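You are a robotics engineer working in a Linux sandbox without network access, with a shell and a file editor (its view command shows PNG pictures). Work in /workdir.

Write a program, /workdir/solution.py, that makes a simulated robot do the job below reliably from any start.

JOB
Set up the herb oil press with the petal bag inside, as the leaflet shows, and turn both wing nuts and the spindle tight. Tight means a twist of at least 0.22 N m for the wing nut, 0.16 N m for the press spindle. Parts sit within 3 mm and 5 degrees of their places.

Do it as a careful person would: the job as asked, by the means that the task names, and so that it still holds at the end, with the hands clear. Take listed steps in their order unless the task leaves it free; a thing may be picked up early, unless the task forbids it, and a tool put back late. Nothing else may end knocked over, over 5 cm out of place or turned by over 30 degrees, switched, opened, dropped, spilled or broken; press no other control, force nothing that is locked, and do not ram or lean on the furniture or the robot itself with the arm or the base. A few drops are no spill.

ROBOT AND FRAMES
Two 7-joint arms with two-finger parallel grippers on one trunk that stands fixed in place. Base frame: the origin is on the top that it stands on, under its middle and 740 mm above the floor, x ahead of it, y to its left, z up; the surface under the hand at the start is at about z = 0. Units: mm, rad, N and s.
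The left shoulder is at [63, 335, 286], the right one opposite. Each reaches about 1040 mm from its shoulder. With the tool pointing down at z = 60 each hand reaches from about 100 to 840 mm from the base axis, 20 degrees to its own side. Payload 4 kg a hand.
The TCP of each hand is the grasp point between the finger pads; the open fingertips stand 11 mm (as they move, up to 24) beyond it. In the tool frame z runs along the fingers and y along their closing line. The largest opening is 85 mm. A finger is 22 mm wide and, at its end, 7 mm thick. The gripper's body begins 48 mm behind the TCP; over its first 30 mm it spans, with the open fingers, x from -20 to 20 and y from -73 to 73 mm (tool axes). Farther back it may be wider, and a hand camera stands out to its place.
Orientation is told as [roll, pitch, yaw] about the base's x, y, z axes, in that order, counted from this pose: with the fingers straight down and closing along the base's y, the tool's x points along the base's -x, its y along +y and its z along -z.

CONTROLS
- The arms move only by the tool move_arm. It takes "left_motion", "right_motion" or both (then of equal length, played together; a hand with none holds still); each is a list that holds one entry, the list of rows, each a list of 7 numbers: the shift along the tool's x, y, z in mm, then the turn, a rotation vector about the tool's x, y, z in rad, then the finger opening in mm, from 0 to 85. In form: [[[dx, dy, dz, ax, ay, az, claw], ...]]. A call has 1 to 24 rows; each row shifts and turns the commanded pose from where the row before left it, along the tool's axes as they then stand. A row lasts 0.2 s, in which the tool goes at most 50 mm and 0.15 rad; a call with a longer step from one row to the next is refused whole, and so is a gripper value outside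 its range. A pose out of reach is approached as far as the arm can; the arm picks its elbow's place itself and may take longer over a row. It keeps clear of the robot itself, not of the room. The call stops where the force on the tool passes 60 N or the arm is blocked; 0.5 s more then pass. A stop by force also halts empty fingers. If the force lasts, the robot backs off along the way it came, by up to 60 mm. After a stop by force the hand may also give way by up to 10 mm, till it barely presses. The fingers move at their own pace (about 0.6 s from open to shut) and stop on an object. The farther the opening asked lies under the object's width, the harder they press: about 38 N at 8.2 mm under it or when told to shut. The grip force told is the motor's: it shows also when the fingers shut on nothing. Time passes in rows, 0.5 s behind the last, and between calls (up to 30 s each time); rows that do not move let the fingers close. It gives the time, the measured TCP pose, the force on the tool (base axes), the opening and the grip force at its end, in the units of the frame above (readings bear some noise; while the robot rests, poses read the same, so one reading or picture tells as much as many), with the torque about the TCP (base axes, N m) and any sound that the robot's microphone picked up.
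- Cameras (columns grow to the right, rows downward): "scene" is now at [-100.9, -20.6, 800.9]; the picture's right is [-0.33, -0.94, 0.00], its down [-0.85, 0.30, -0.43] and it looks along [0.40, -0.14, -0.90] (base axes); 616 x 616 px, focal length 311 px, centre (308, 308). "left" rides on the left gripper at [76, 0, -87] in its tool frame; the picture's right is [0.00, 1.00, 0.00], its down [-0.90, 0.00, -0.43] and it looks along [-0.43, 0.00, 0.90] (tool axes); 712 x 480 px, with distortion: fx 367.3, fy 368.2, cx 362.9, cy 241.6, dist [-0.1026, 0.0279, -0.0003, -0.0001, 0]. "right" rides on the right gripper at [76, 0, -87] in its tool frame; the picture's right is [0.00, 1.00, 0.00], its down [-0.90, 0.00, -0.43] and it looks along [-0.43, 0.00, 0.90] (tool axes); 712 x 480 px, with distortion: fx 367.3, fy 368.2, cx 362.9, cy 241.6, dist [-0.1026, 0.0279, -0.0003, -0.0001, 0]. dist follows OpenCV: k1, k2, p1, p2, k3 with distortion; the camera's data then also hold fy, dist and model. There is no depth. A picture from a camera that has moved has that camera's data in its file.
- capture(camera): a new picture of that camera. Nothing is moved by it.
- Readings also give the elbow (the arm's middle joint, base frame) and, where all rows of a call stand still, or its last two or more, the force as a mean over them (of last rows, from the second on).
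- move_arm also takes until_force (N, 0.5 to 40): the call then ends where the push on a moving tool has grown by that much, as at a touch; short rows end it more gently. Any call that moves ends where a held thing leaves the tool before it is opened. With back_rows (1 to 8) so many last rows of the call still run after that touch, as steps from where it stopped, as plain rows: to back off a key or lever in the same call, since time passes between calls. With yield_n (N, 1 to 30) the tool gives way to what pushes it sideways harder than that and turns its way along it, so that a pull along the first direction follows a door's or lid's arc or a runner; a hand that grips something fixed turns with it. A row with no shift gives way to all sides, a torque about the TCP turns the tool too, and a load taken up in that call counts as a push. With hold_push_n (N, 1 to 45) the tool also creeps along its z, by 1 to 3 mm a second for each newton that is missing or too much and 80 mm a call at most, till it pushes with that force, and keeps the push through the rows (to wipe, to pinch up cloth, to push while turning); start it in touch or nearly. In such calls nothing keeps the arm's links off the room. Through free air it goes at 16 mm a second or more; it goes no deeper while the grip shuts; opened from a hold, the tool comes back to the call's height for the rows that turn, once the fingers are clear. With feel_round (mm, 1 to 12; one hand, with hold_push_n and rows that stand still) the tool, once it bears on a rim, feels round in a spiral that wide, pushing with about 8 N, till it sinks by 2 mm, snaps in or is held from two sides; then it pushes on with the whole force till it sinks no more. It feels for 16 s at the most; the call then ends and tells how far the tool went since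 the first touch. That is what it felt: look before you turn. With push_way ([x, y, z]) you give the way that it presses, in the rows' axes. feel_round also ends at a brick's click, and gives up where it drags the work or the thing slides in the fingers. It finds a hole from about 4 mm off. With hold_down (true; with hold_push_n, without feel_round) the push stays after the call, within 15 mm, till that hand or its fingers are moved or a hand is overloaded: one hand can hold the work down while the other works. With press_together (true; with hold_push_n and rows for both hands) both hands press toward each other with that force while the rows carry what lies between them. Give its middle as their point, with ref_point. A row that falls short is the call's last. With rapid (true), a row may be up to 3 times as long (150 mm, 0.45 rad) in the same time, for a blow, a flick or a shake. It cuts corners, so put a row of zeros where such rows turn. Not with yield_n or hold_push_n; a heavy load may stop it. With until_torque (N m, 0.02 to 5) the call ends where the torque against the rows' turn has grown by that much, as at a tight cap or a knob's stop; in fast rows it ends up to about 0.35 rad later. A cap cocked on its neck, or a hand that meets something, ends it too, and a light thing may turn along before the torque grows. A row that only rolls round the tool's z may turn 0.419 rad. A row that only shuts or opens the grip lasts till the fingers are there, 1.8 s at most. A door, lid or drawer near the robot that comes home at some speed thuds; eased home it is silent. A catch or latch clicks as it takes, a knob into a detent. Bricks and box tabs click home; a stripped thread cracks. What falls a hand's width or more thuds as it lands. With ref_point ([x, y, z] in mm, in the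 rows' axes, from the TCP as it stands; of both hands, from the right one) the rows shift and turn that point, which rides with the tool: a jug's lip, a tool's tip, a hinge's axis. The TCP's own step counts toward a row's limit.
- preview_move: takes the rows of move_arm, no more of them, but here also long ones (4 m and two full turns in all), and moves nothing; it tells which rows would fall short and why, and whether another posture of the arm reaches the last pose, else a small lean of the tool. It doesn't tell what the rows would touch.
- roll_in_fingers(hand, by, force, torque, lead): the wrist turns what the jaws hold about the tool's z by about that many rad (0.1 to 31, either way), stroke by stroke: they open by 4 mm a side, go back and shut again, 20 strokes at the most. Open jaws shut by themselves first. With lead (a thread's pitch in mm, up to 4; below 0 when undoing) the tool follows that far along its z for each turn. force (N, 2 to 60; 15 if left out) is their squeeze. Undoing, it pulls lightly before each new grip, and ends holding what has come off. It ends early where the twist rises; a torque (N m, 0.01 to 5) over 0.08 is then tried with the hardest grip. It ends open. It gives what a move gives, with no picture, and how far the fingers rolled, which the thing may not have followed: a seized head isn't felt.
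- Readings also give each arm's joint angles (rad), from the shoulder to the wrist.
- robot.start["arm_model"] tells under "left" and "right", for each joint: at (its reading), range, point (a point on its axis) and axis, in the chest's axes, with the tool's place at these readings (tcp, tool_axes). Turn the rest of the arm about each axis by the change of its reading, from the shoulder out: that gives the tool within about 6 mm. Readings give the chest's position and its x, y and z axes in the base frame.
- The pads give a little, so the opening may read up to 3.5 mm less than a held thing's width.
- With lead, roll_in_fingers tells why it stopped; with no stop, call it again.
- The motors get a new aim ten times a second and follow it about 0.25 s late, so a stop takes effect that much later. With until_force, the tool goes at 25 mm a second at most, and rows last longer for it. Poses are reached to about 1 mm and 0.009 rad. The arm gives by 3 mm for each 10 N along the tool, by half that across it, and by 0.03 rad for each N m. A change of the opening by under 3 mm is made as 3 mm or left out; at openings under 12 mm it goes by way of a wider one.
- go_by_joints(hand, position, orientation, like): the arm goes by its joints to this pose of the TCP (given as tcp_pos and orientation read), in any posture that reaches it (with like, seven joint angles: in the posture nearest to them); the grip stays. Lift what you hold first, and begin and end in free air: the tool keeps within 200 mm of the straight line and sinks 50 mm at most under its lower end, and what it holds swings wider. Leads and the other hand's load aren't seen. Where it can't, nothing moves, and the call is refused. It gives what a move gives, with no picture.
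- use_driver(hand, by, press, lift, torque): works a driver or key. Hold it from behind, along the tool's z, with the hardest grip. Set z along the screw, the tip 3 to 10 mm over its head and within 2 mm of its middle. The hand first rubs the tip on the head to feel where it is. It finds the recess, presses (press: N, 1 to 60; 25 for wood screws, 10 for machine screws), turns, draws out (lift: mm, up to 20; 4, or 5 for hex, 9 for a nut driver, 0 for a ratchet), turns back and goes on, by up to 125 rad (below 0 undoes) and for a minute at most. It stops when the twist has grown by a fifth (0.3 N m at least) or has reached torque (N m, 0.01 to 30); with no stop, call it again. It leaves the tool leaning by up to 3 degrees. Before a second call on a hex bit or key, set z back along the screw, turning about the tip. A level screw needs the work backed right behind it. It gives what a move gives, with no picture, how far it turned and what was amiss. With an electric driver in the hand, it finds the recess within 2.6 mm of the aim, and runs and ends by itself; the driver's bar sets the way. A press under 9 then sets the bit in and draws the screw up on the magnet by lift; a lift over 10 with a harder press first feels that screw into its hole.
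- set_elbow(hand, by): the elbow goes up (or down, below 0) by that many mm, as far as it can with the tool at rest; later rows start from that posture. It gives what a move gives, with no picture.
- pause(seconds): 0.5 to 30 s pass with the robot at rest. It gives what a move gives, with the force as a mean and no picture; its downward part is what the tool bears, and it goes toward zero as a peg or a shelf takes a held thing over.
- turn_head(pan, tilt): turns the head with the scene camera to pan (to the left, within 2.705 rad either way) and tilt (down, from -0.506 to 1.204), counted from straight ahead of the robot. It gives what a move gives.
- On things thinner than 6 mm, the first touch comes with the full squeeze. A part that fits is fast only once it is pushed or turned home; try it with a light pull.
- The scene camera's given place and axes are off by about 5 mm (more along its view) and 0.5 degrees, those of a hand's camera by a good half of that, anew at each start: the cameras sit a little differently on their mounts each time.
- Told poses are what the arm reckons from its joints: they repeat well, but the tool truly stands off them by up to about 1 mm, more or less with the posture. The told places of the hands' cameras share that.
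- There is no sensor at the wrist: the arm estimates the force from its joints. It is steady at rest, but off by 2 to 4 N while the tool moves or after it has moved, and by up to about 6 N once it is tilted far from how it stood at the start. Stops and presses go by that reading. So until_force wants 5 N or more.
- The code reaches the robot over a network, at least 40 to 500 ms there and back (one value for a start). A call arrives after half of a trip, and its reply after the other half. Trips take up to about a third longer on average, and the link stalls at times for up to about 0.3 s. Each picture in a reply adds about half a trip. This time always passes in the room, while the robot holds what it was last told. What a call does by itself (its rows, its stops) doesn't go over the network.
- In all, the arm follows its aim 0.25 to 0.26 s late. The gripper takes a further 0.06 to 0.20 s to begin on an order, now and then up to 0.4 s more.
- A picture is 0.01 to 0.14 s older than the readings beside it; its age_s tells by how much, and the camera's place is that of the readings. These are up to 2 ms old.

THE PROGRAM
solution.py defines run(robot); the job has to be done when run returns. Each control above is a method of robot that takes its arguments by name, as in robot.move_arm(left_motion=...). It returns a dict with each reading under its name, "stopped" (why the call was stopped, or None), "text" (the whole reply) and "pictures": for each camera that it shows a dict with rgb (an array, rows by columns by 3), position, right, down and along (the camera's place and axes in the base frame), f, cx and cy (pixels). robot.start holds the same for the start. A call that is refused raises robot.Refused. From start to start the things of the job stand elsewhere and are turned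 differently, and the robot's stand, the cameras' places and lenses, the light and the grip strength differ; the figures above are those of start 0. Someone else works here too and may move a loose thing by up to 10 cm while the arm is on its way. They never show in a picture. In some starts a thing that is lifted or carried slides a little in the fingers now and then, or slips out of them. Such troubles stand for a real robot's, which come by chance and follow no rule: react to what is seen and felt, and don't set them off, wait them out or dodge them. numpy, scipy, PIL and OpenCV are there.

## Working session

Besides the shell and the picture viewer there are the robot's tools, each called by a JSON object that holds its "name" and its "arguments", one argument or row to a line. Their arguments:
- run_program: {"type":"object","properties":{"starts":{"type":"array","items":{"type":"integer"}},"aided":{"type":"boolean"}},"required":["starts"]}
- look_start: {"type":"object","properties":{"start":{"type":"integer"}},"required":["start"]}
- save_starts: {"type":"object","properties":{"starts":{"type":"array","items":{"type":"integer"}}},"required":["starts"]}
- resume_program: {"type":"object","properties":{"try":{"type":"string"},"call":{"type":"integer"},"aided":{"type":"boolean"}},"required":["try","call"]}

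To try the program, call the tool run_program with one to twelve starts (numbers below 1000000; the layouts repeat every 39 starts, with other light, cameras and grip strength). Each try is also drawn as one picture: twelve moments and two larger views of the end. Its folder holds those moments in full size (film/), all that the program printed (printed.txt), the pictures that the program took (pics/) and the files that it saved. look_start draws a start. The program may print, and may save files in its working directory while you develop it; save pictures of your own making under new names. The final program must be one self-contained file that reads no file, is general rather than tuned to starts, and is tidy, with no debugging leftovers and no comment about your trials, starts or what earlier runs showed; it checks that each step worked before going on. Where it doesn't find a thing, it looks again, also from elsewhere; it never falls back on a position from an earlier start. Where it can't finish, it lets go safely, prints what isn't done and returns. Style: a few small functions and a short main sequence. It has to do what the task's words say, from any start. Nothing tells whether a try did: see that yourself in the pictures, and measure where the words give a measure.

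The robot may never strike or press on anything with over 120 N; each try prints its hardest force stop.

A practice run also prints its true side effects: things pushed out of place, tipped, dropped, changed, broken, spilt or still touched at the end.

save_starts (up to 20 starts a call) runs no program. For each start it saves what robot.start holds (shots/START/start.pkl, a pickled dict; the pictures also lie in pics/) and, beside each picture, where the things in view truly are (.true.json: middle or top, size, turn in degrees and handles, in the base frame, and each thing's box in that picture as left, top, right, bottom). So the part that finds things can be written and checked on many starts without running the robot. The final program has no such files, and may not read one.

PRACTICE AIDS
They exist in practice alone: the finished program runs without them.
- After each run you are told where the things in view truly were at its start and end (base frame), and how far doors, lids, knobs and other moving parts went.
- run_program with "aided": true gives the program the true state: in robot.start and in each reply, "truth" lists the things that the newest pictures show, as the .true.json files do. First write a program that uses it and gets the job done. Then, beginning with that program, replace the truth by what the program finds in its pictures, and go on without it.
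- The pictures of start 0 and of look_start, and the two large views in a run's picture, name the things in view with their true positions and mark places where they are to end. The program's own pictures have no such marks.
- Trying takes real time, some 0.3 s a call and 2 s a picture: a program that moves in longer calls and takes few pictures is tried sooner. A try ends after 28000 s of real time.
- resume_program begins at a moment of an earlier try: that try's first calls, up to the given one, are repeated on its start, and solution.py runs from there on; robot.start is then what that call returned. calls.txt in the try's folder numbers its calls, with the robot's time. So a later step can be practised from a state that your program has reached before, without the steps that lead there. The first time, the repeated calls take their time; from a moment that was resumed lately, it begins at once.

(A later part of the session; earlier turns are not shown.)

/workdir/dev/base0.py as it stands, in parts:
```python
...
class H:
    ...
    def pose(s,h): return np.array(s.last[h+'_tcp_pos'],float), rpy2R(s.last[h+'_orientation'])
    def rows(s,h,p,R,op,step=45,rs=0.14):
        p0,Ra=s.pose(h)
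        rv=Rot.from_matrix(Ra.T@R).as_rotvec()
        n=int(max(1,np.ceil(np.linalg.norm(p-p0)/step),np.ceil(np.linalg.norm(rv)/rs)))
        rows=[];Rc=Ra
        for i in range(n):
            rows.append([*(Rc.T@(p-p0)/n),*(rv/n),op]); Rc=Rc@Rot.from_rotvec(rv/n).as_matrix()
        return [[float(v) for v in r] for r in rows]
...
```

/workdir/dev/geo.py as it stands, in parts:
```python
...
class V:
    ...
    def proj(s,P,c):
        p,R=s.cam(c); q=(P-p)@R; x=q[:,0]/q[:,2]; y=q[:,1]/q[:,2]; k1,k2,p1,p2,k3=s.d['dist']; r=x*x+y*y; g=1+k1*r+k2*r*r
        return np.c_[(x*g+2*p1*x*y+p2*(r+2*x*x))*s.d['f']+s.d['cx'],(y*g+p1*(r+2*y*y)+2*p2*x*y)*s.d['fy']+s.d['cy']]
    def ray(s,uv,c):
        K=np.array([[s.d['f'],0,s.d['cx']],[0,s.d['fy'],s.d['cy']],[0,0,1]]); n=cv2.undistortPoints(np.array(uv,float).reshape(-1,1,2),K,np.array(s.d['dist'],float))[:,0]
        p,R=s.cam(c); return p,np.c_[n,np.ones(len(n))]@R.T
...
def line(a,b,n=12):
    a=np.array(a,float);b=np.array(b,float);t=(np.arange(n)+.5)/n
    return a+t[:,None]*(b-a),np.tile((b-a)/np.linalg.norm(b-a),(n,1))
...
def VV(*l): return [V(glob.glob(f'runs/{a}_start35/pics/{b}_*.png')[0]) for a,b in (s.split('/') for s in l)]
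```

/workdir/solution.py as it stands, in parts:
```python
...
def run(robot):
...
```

View /workdir/v/a.png

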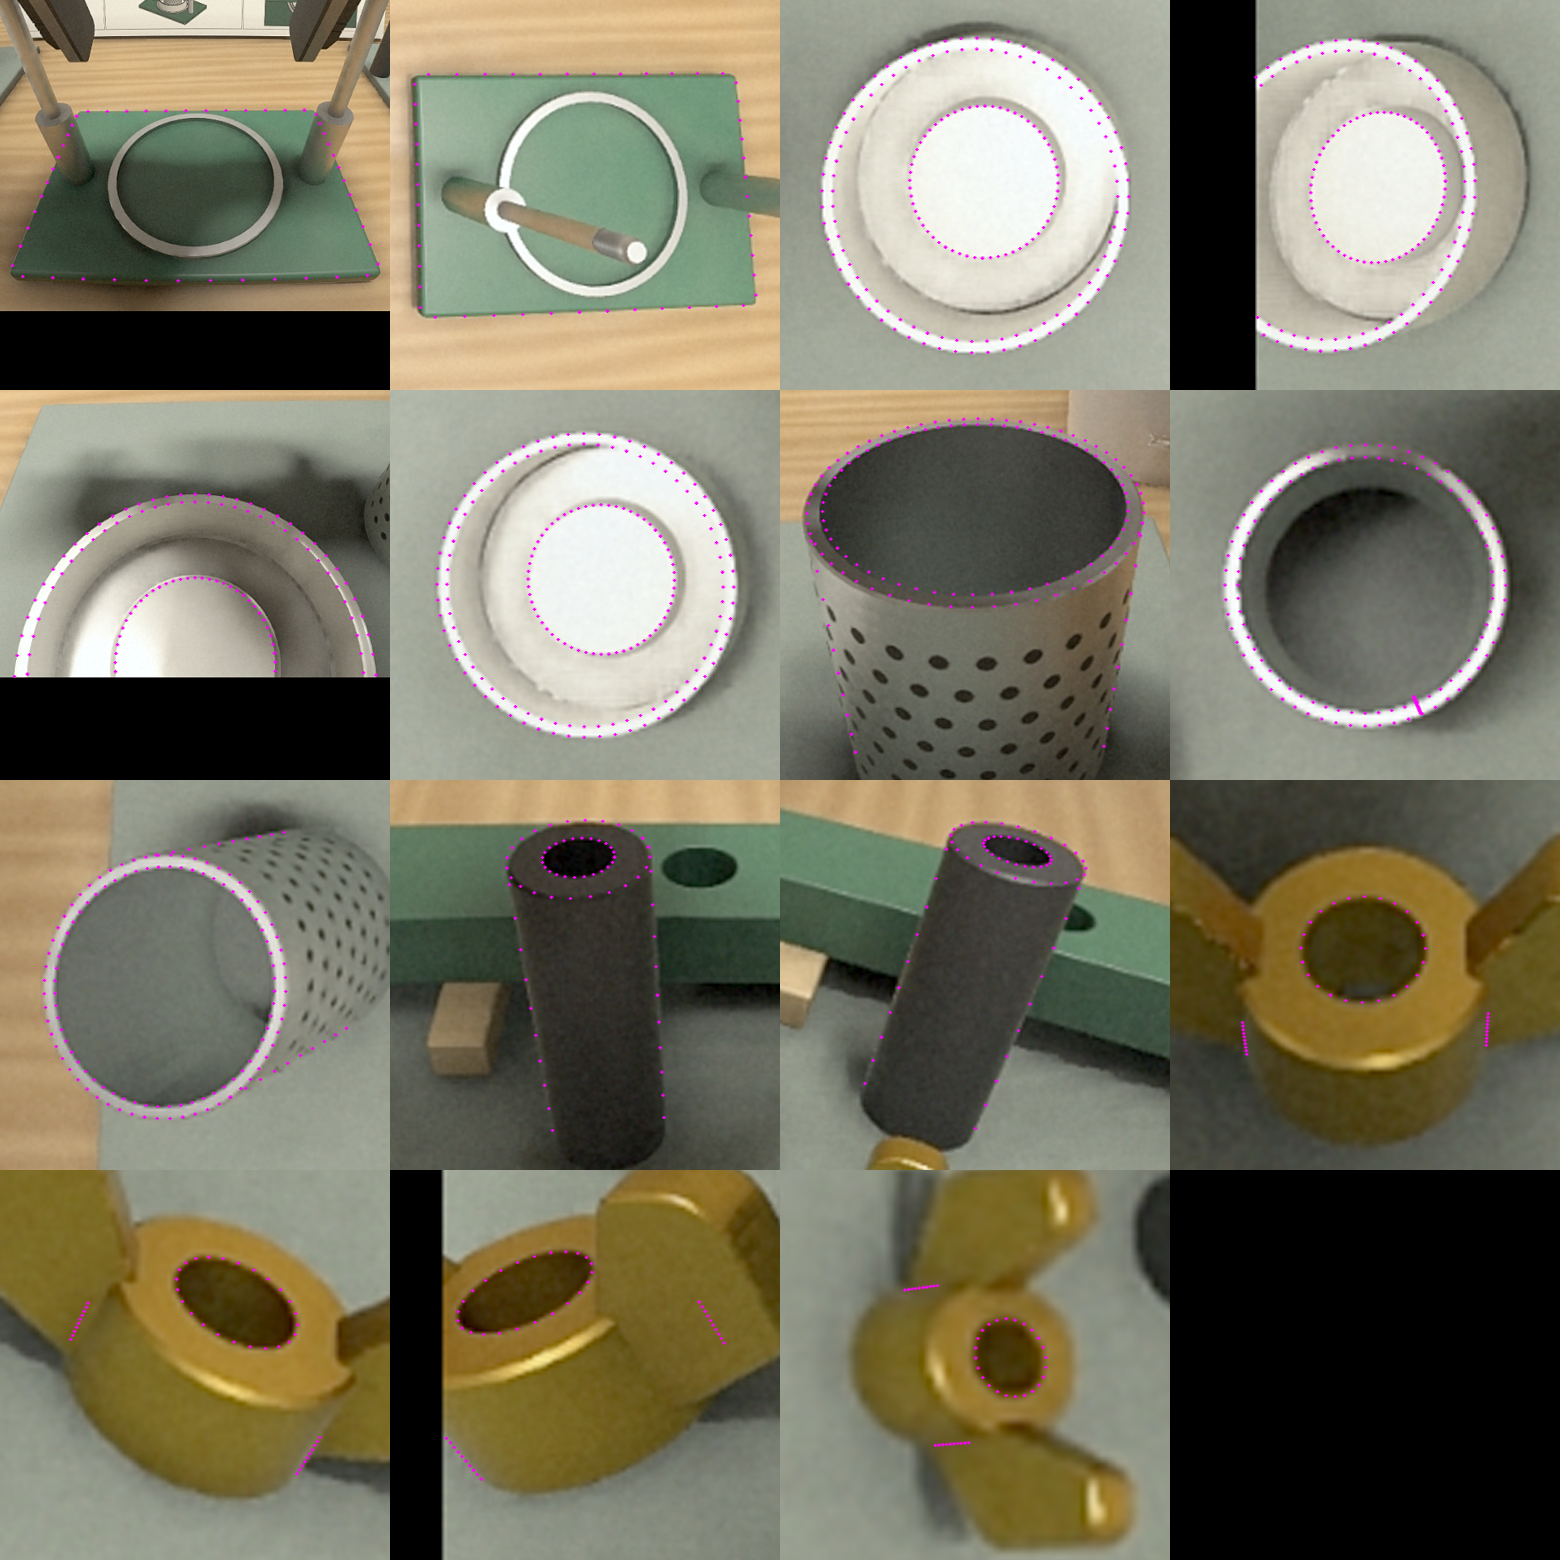

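```bash
cd /workdir
cat >> dev/geo.py <<'E'
def rect(v,c,o,ex,ey,xr,yr,size=500,grid=10):
    s=size/max(xr[1]-xr[0],yr[1]-yr[0]); X,Y=np.meshgrid(xr[0]+np.arange(size)/s,yr[1]-np.arange(size)/s)
    P=np.array(o)+X.reshape(-1,1)*np.array(ex)+Y.reshape(-1,1)*np.array(ey); uv=v.proj(P,c).astype('f4').reshape(size,size,2)
    im=cv2.remap(v.bgr,uv[...,0],uv[...,1],cv2.INTER_CUBIC); im=(255*(im/255.)**.6).astype('u1'); ov=im.copy()
    for x in range(int(np.ceil(xr[0]/grid))*grid,int(xr[0]+size/s),grid):
        u=int(round((x-xr[0])*s)); cv2.line(ov,(u,0),(u,size),(255,255,0),1); cv2.putText(im,str(x),(u+1,size-3),0,.35,(0,0,255));cv2.putText(ov,str(x),(u+1,size-3),0,.35,(0,0,255))
    for y in range(int(np.ceil((yr[1]-size/s)/grid))*grid,int(yr[1])+1,grid):
        u=int(round((yr[1]-y)*s)); cv2.line(ov,(0,u),(size,u),(255,255,0),1); cv2.putText(im,str(y),(1,u-1),0,.35,(0,0,255));cv2.putText(ov,str(y),(1,u-1),0,.35,(0,0,255))
    return cv2.addWeighted(im,.65,ov,.35,0)
E
cat > /tmp/t.py <<'E'
import sys; sys.path.insert(0,'dev')
from geo import *
import pickle
cam=pickle.load(open('/tmp/cam.pkl','rb')); c=np.array([cam['l%d'%i] for i in range(6)])
def facing(n,o,xr,yr,ax=(0,0,1),grid=10):
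    v=VV(n)[0]; ax=np.array(ax,float); d=np.array(o)-v.cam(c)[0]; ex=np.cross(d,ax); ex/=np.linalg.norm(ex); print(n,np.degrees(np.arccos(-d@ax/np.linalg.norm(d))))
    return rect(v,c,o,ex,ax,xr,yr,grid=grid)
L=[rect(VV('005/062')[0],c,[187.8,-377.7+2,9],[-1,0,0],[0,0,1],(-25,25),(-15,35),grid=5),
 rect(VV('004/017')[0],c,[272.8,-377.7,9+22.5],[0,-1,0],[1,0,0],(-25,25),(-25,25),grid=5),
 facing('005/067',[357.8,-337.7,9],(-50,50),(-5,100)),
 facing('005/007',[357.8,-337.7,9],(-50,50),(-5,100)),
 facing('005/012',[357.8,-337.7,9],(-50,50),(-5,100)),
 facing('005/052',[418-6.8,226,29-22],(-40,40),(-15,65),ax=(np.sin(.297),0,np.cos(.297))),
 rect(VV('005/057')[0],c,[272.8,-457.7,31],[-1,0,0],[0,-1,0],(-95,95),(-95,95)),
 rect(VV('005/057')[0],c,[272.8,-457.7,17],[-1,0,0],[0,-1,0],(-95,95),(-95,95)),
 facing('005/042',[381,135,9],(-35,35),(-15,55))]
cv2.imwrite('v/a.png',np.vstack([np.hstack(L[i:i+3]) for i in range(0,9,3)]))
E
time python3 /tmp/t.py
```

```text
005/067 38.786132719373384
005/007 68.15675562300866
005/012 65.94243497990766
005/052 35.50807560433607
005/042 34.23438716125483
real	0m0.739s
user	0m1.183s
sys	0m0.092s
```

View /workdir/v/a.png

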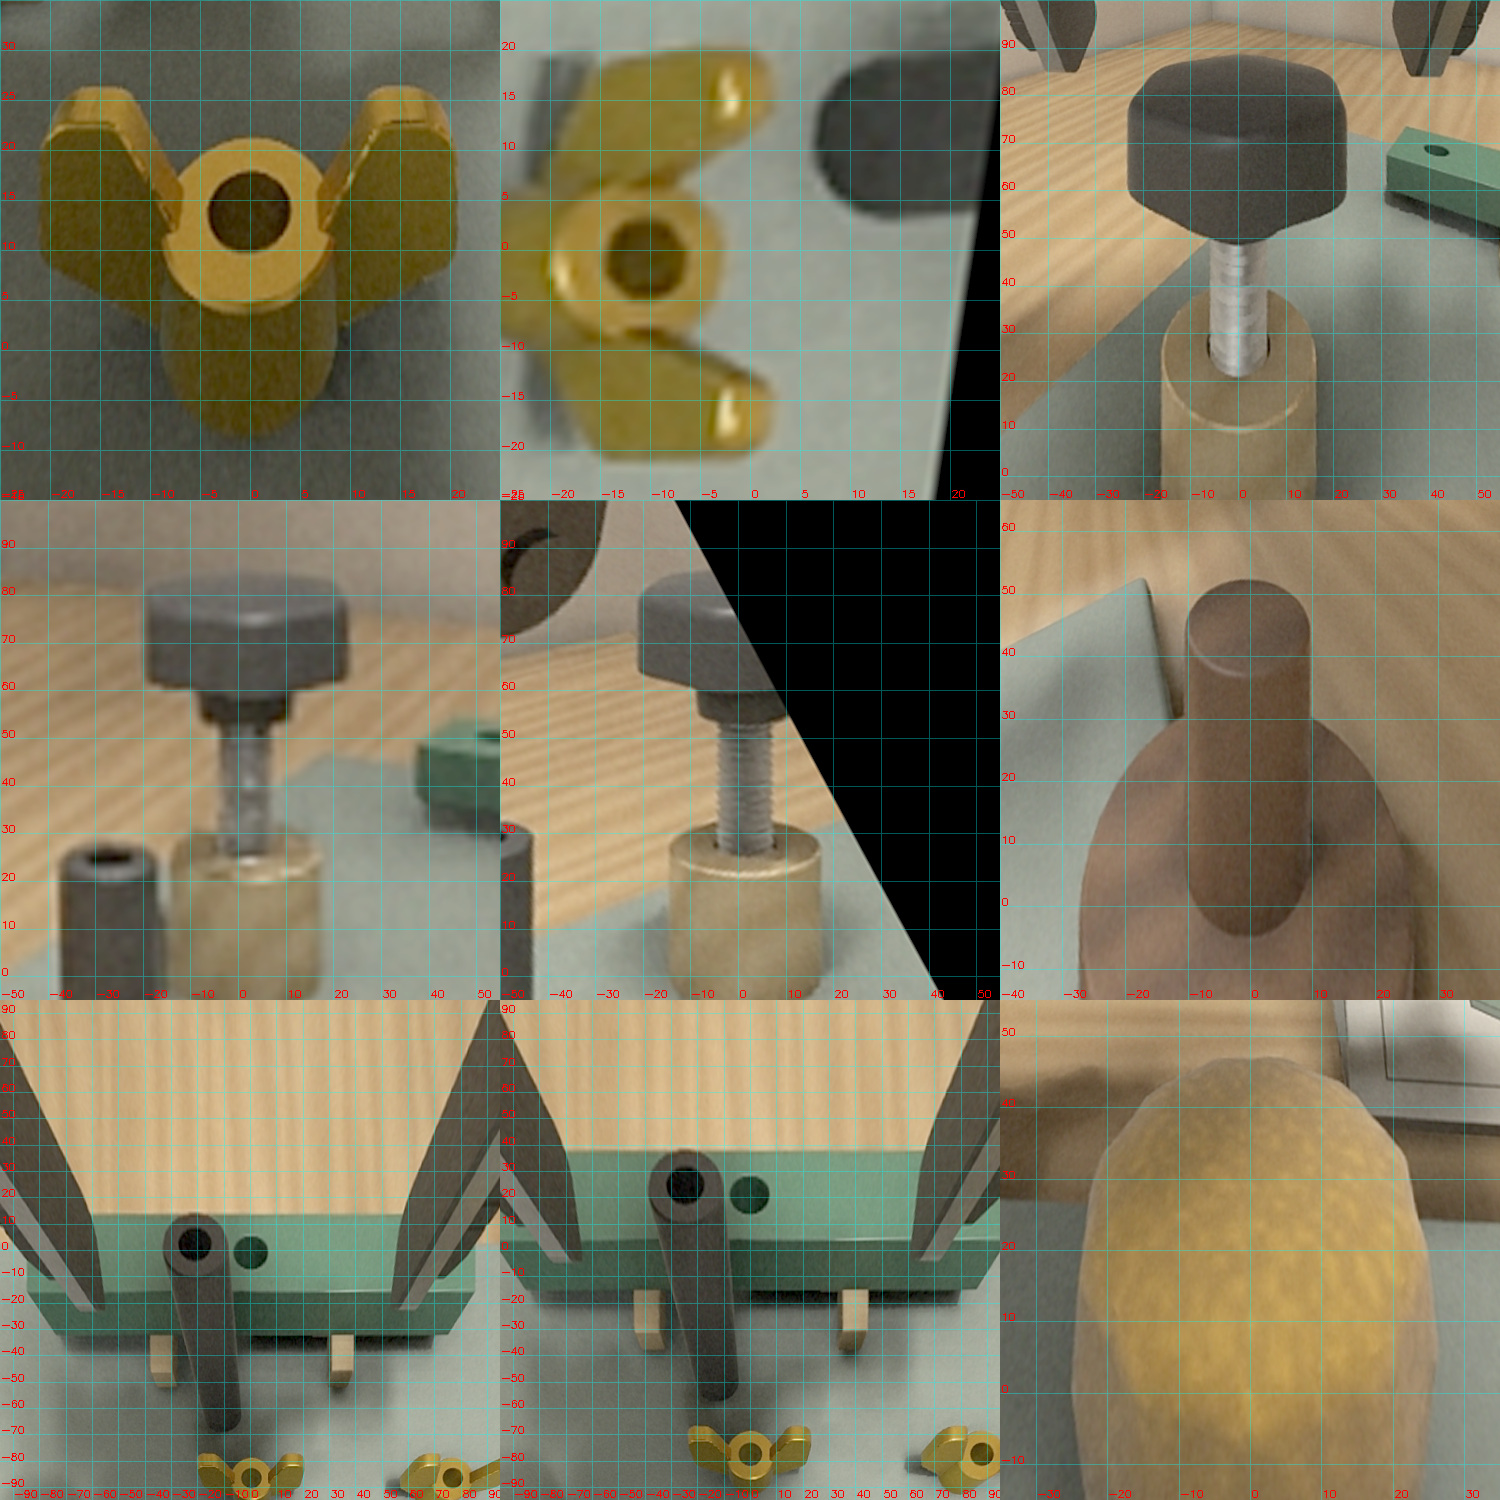

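```bash
cd /workdir
cat > /tmp/t.py <<'E'
import sys; sys.path.insert(0,'dev')
from geo import *
import pickle
cam=pickle.load(open('/tmp/cam.pkl','rb')); c=np.array([cam['l%d'%i] for i in range(6)])
L=[rect(VV(n)[0],c,[330,-100+11,330],[-1,0,0],[0,0,1],(-80,80),(-30,130),size=520) for n in ('005/091','005/094','005/099','005/103')]
L+=[rect(VV(n)[0],c,[330,-100+10,330],[-1,0,0],[0,0,1],(-140,140),(-30,250),size=520,grid=20) for n in ('005/106','005/089')]
cv2.imwrite('v/a.png',np.vstack([np.hstack(L[i:i+3]) for i in range(0,6,3)]))
# leaflet corners by triangulation
def tri(l):
    A=np.zeros((3,3));b=np.zeros(3)
    for n,uv in l:
        p,d=VV(n)[0].ray([uv],c);d=d[0]/np.linalg.norm(d);M=np.eye(3)-np.outer(d,d);A+=M;b+=M@p
    return np.linalg.solve(A,b)
def gnd(n,uv,z=0):
    p,d=VV(n)[0].ray([uv],c); return p+d[0]*(z-p[2])/d[0,2]
un=lambda u,v:(711-u/1.1,479-v/1.1)
print(gnd('004/015',un(198,852-528)),gnd('004/013',un(1363-783,860-528)),gnd('004/008',un(210,470)),gnd('004/010',un(1353-783,482)),gnd('005/047',un(645,683-528)),gnd('005/047',un(730,950-528)))
E
time python3 /tmp/t.py
```

```text
[436.37927921 116.13462965   0.        ] [ 429.20811137 -310.62878336    0.        ] [435.92609249 115.58781758   0.        ] [ 427.35308546 -309.15877244    0.        ] [627.67965131 105.90417352   0.        ] [435.36741183 111.93003447   0.        ]
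real	0m0.840s
user	0m1.197s
sys	0m0.116s
```

View /workdir/v/a.png

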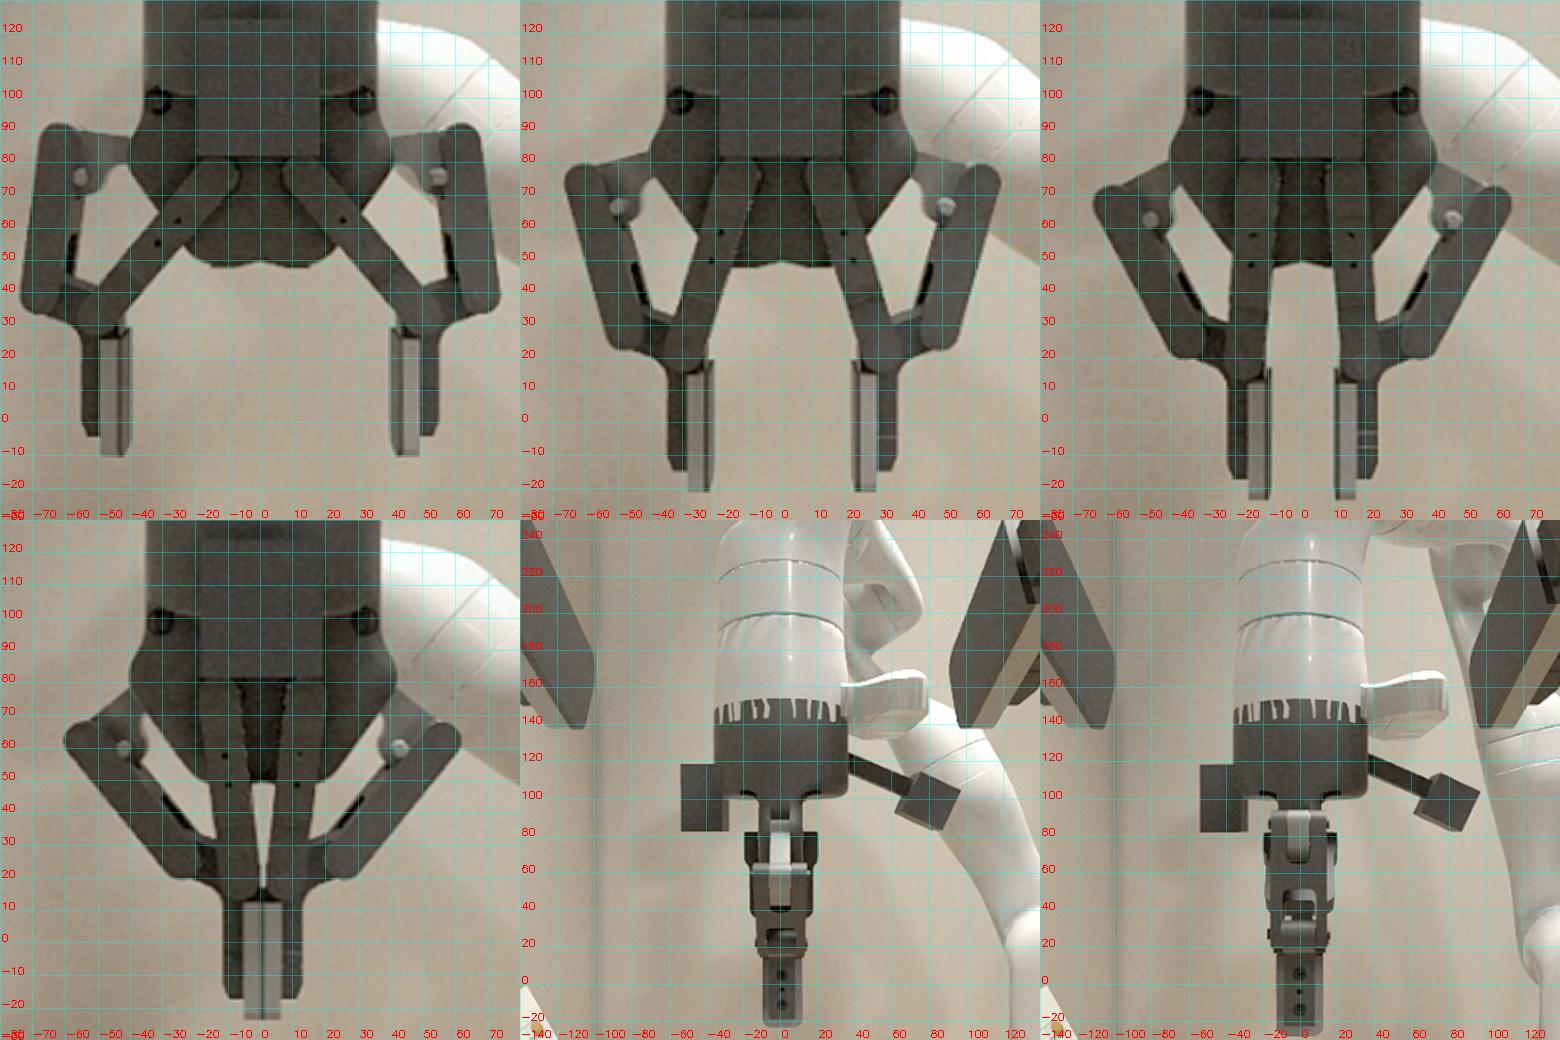

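```bash
cd /workdir
cat dev/base0.py > solution.py; cat >> solution.py <<'E'
def run(robot):
    np.set_printoptions(precision=2,suppress=True,linewidth=200)
    h=H(robot); t=time.time()
    def mv(rows,**k):
        nonlocal t
        h.last=r=robot.move_arm(left_motion=[rows],**k); print(rows[0][:6],len(rows),r['left_tcp_pos'],r['left_orientation'],r['left_force'],r['time_s'],round(time.time()-t,2)); t=time.time(); return r
    def cam():
        p=robot.capture(camera='left')['pictures']['left']; q,R=h.pose('left'); print('cam',R.T@(p['position']-q),(R.T@p['along']*1000).round(1),(R.T@p['right']*1000).round(1))
    z=[0,0,0,0,0,0,85]
    cam()
    print(h.pose('left')[0])
    mv([[40,0,0,0,0,0,85]]*6); mv([z]); mv([z]*5); cam()
    for i in range(5): mv([[0.3,0,0,0,0,0,85]])
    for i in range(5): mv([[0,-0.3,0,0,0,0,85]])
    mv([[0,0,20,0,0,0,85]]*5); mv([z]); cam()
    mv([[0,0,0,0,0,-0.4,85]]*8); mv([z]); cam()
    mv([[0,0,0,0,0,0.4,85]]*8); mv([z])
    mv([[0,40,0,0,0,0,85]]*3+[z]*2); mv([z]); cam()
    mv([[0,-40,0,0,0,0,85]]*3+[z]*2); mv([z])
    mv([z]*24)
    for i in range(4): mv([[0,0,-1,0,0,0,85]]*2+[z]*2)
    for i in range(4): mv([[0,0,1,0,0,0,85]]*2+[z]*2)
E
```

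```text
(no output)
```

{"name": "run_program", "arguments": {
  "starts": [35]
}}

```text
start 35: the program ran to its end; ended at 44 s after 37 calls; force stops 0; side effects: none; picture: runs/006_start35/film.png
truly, at the start (base frame, mm): press base middle [238.0, -98.0, 70.0], turned -90.0 degrees; drip dish middle [212.0, 147.0, 22.0], turned -89.0 degrees; perforated cylinder middle [220.0, 247.0, 41.0], turned -89.0 degrees; petal bag middle [381.0, 135.0, 27.0], turned -176.0 degrees; wooden piston middle [418.0, 226.0, 29.0], turned -116.0 degrees; crossbar middle [273.0, -458.0, 24.0], turned 0.0 degrees; spacer sleeve middle [287.0, -416.0, 34.0], turned 109.0 degrees; spacer sleeve middle [351.0, -265.0, 34.0], turned 160.0 degrees; wing nut middle [188.0, -378.0, 21.0], turned 0.0 degrees; wing nut middle [273.0, -378.0, 21.0], turned 0.0 degrees; press spindle middle [358.0, -338.0, 51.0], turned 180.0 degrees; press leaflet middle [525.0, -98.0, 133.0], turned -91.0 degrees; screw board middle [273.0, -378.0, 19.0], turned -90.0 degrees
truly, at the end (base frame, mm): press base middle [238.0, -98.0, 70.0], turned -90.0 degrees; drip dish middle [212.0, 147.0, 22.0], turned -89.0 degrees; perforated cylinder middle [220.0, 247.0, 41.0], turned -89.0 degrees; petal bag middle [381.0, 135.0, 27.0], turned -176.0 degrees; wooden piston middle [418.0, 226.0, 29.0], turned -116.0 degrees; crossbar middle [273.0, -458.0, 24.0], turned 0.0 degrees; spacer sleeve middle [287.0, -416.0, 34.0], turned 109.0 degrees; spacer sleeve middle [351.0, -265.0, 34.0], turned 160.0 degrees; wing nut middle [188.0, -378.0, 21.0], turned 0.0 degrees; wing nut middle [273.0, -378.0, 21.0], turned 0.0 degrees; press spindle middle [358.0, -338.0, 51.0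], turned 180.0 degrees; press leaflet middle [525.0, -98.0, 133.0], turned -91.0 degrees; dish board middle [271.0, 188.0, 5.0], turned -89.0 degrees; screw board middle [273.0, -378.0, 19.0], turned -90.0 degrees
0.0, -0.002] [1.4, -0.6, -0.3] 7.7 0.71
[0.3, 0, 0, 0, 0, 0] 1 [300.9, 5.4, 334.4] [0.0, 0.0, -0.002] [1.3, -0.5, -0.2] 8.5 0.54
[0, -0.3, 0, 0, 0, 0] 1 [301.0, 5.4, 334.4] [0.0, 0.0, -0.002] [1.3, -0.3, -0.3] 9.3 0.49
[0, -0.3, 0, 0, 0, 0] 1 [301.0, 5.4, 334.4] [0.0, 0.0, -0.002] [1.2, -0.5, -0.3] 10.1 0.63
[0, -0.3, 0, 0, 0, 0] 1 [300.8, 4.2, 334.6] [0.0, 0.0, -0.002] [1.0, 0.2, -0.4] 10.9 0.53
[0, -0.3, 0, 0, 0, 0] 1 [300.8, 4.3, 334.6] [0.0, 0.0, -0.002] [1.2, 0.2, -0.4] 11.6 0.7
[0, -0.3, 0, 0, 0, 0] 1 [300.8, 4.3, 334.6] [0.0, 0.0, -0.002] [1.1, 0.1, -0.3] 12.4 0.53
[0, 0, 20, 0, 0, 0] 5 [301.1, 3.6, 234.7] [0.0, 0.0, -0.002] [0.1, -0.7, 1.4] 14.0 1.35
[0, 0, 0, 0, 0, 0] 1 [301.1, 3.5, 234.6] [0.0, 0.0, -0.002] [0.2, -0.7, 0.9] 14.8 0.52
cam [ 76.4   -0.15 -86.6 ] [-429.4    1.8  903.1] [   0.7 1000.    -1.5]
[0, 0, 0, 0, 0, -0.4] 8 [301.3, 3.1, 234.9] [-0.003, 0.002, -3.081] [0.0, 0.4, 0.8] 17.9 3.84
[0, 0, 0, 0, 0, 0] 1 [301.5, 3.5, 234.8] [-0.003, -0.003, -3.086] [-0.2, 0.5, 0.4] 18.8 0.91
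cam [ 76.13   0.18 -86.93] [-430.7   -2.5  902.5] [  -0.2 1000.     2.6]
[0, 0, 0, 0, 0, 0.4] 8 [301.5, 3.5, 234.7] [0.0, 0.0, -0.009] [1.5, 0.4, -0.2] 21.8 3.34
[0, 0, 0, 0, 0, 0] 1 [301.1, 3.3, 234.7] [0.001, 0.0, -0.004] [1.3, 0.3, -0.4] 22.5 0.67
[0, 40, 0, 0, 0, 0] 5 [301.2, 124.1, 235.0] [0.001, 0.0, -0.004] [0.2, -0.8, 0.3] 24.1 1.0
[0, 0, 0, 0, 0, 0] 1 [301.3, 123.9, 234.9] [0.001, 0.0, -0.004] [0.2, -0.7, 0.2] 24.9 0.89
cam [ 76.7   -0.32 -87.  ] [-429.3    2.6  903.2] [   0.8 1000.    -2.5]
[0, -40, 0, 0, 0, 0] 5 [301.3, 3.5, 234.4] [0.001, 0.0, -0.004] [1.4, 1.3, 0.1] 26.7 1.85
[0, 0, 0, 0, 0, 0] 1 [301.4, 3.7, 234.5] [0.001, 0.0, -0.004] [1.3, 1.2, 0.1] 27.5 0.6
[0, 0, 0, 0, 0, 0] 24 [301.4, 3.7, 234.5] [0.001, 0.0, -0.004] [1.3, 1.3, 0.0] 32.9 3.36
[0, 0, -1, 0, 0, 0] 4 [301.4, 3.4, 236.4] [0.001, 0.0, -0.004] [0.9, 0.7, -0.4] 34.3 1.33
[0, 0, -1, 0, 0, 0] 4 [301.2, 3.7, 238.7] [0.001, 0.0, -0.004] [0.7, 0.7, -0.8] 35.6 1.06
[0, 0, -1, 0, 0, 0] 4 [301.2, 3.8, 240.6] [0.001, 0.0, -0.004] [0.3, 0.4, -1.2] 37.0 0.96
[0, 0, -1, 0, 0, 0] 4 [301.2, 3.9, 242.6] [0.001, 0.0, -0.004] [0.2, 0.3, -1.1] 38.4 0.75
[0, 0, 1, 0, 0, 0] 4 [301.2, 3.6, 240.9] [0.001, 0.0, -0.004] [0.3, 0.3, -0.4] 39.8 1.0
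[0, 0, 1, 0, 0, 0] 4 [301.3, 3.8, 238.8] [0.001, 0.0, -0.004] [0.4, -0.1, 0.5] 41.2 1.43
[0, 0, 1, 0, 0, 0] 4 [301.2, 3.5, 236.9] [0.001, 0.0, -0.004] [1.1, -0.1, 0.6] 42.6 0.93
[0, 0, 1, 0, 0, 0] 4 [301.3, 3.6, 234.6] [0.001, 0.0, -0.004] [1.6, 0.1, 0.7] 44.0 0.71
```

```bash
cd /workdir; cat $(ls -d runs/*_start35 | tail -1)/printed.txt
```

```text
cam [ 76.7   -0.55 -86.8 ] [-429.7    2.   903. ] [   1.  1000.    -1.7]
[542.9   4.9 334.6]
[40, 0, 0, 0, 0, 0] 6 [302.4, 5.1, 334.8] [0.0, -0.002, -0.002] [1.2, -0.4, 0.0] 2.1 2.07
[0, 0, 0, 0, 0, 0] 1 [303.2, 5.0, 334.7] [0.0, 0.0, -0.002] [1.2, -0.2, -0.1] 2.9 0.58
[0, 0, 0, 0, 0, 0] 5 [303.2, 5.0, 334.7] [0.0, 0.0, -0.002] [1.2, -0.2, 0.0] 4.5 1.19
cam [ 76.6   -0.45 -86.8 ] [-429.7    2.1  903. ] [   0.7 1000.    -1.9]
[0.3, 0, 0, 0, 0, 0] 1 [303.2, 5.0, 334.7] [0.0, 0.0, -0.002] [1.2, -0.3, 0.0] 5.4 1.42
[0.3, 0, 0, 0, 0, 0] 1 [301.9, 5.1, 334.4] [0.0, 0.0, -0.002] [1.4, -0.5, -0.4] 6.2 0.77
[0.3, 0, 0, 0, 0, 0] 1 [302.0, 5.1, 334.5] [0.0, 0.0, -0.002] [1.3, -0.6, -0.3] 6.9 0.47
[0.3, 0, 0, 0, 0, 0] 1 [302.0, 5.1, 334.4] [0.0, 0.0, -0.002] [1.4, -0.6, -0.3] 7.7 0.71
[0.3, 0, 0, 0, 0, 0] 1 [300.9, 5.4, 334.4] [0.0, 0.0, -0.002] [1.3, -0.5, -0.2] 8.5 0.54
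[0, -0.3, 0, 0, 0, 0] 1 [301.0, 5.4, 334.4] [0.0, 0.0, -0.002] [1.3, -0.3, -0.3] 9.3 0.49
[0, -0.3, 0, 0, 0, 0] 1 [301.0, 5.4, 334.4] [0.0, 0.0, -0.002] [1.2, -0.5, -0.3] 10.1 0.63
[0, -0.3, 0, 0, 0, 0] 1 [300.8, 4.2, 334.6] [0.0, 0.0, -0.002] [1.0, 0.2, -0.4] 10.9 0.53
[0, -0.3, 0, 0, 0, 0] 1 [300.8, 4.3, 334.6] [0.0, 0.0, -0.002] [1.2, 0.2, -0.4] 11.6 0.7
[0, -0.3, 0, 0, 0, 0] 1 [300.8, 4.3, 334.6] [0.0, 0.0, -0.002] [1.1, 0.1, -0.3] 12.4 0.53
[0, 0, 20, 0, 0, 0] 5 [301.1, 3.6, 234.7] [0.0, 0.0, -0.002] [0.1, -0.7, 1.4] 14.0 1.35
[0, 0, 0, 0, 0, 0] 1 [301.1, 3.5, 234.6] [0.0, 0.0, -0.002] [0.2, -0.7, 0.9] 14.8 0.52
cam [ 76.4   -0.15 -86.6 ] [-429.4    1.8  903.1] [   0.7 1000.    -1.5]
[0, 0, 0, 0, 0, -0.4] 8 [301.3, 3.1, 234.9] [-0.003, 0.002, -3.081] [0.0, 0.4, 0.8] 17.9 3.84
[0, 0, 0, 0, 0, 0] 1 [301.5, 3.5, 234.8] [-0.003, -0.003, -3.086] [-0.2, 0.5, 0.4] 18.8 0.91
cam [ 76.13   0.18 -86.93] [-430.7   -2.5  902.5] [  -0.2 1000.     2.6]
[0, 0, 0, 0, 0, 0.4] 8 [301.5, 3.5, 234.7] [0.0, 0.0, -0.009] [1.5, 0.4, -0.2] 21.8 3.34
[0, 0, 0, 0, 0, 0] 1 [301.1, 3.3, 234.7] [0.001, 0.0, -0.004] [1.3, 0.3, -0.4] 22.5 0.67
[0, 40, 0, 0, 0, 0] 5 [301.2, 124.1, 235.0] [0.001, 0.0, -0.004] [0.2, -0.8, 0.3] 24.1 1.0
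[0, 0, 0, 0, 0, 0] 1 [301.3, 123.9, 234.9] [0.001, 0.0, -0.004] [0.2, -0.7, 0.2] 24.9 0.89
cam [ 76.7   -0.32 -87.  ] [-429.3    2.6  903.2] [   0.8 1000.    -2.5]
[0, -40, 0, 0, 0, 0] 5 [301.3, 3.5, 234.4] [0.001, 0.0, -0.004] [1.4, 1.3, 0.1] 26.7 1.85
[0, 0, 0, 0, 0, 0] 1 [301.4, 3.7, 234.5] [0.001, 0.0, -0.004] [1.3, 1.2, 0.1] 27.5 0.6
[0, 0, 0, 0, 0, 0] 24 [301.4, 3.7, 234.5] [0.001, 0.0, -0.004] [1.3, 1.3, 0.0] 32.9 3.36
[0, 0, -1, 0, 0, 0] 4 [301.4, 3.4, 236.4] [0.001, 0.0, -0.004] [0.9, 0.7, -0.4] 34.3 1.33
[0, 0, -1, 0, 0, 0] 4 [301.2, 3.7, 238.7] [0.001, 0.0, -0.004] [0.7, 0.7, -0.8] 35.6 1.06
[0, 0, -1, 0, 0, 0] 4 [301.2, 3.8, 240.6] [0.001, 0.0, -0.004] [0.3, 0.4, -1.2] 37.0 0.96
[0, 0, -1, 0, 0, 0] 4 [301.2, 3.9, 242.6] [0.001, 0.0, -0.004] [0.2, 0.3, -1.1] 38.4 0.75
[0, 0, 1, 0, 0, 0] 4 [301.2, 3.6, 240.9] [0.001, 0.0, -0.004] [0.3, 0.3, -0.4] 39.8 1.0
[0, 0, 1, 0, 0, 0] 4 [301.3, 3.8, 238.8] [0.001, 0.0, -0.004] [0.4, -0.1, 0.5] 41.2 1.43
[0, 0, 1, 0, 0, 0] 4 [301.2, 3.5, 236.9] [0.001, 0.0, -0.004] [1.1, -0.1, 0.6] 42.6 0.93
[0, 0, 1, 0, 0, 0] 4 [301.3, 3.6, 234.6] [0.001, 0.0, -0.004] [1.6, 0.1, 0.7] 44.0 0.71
```

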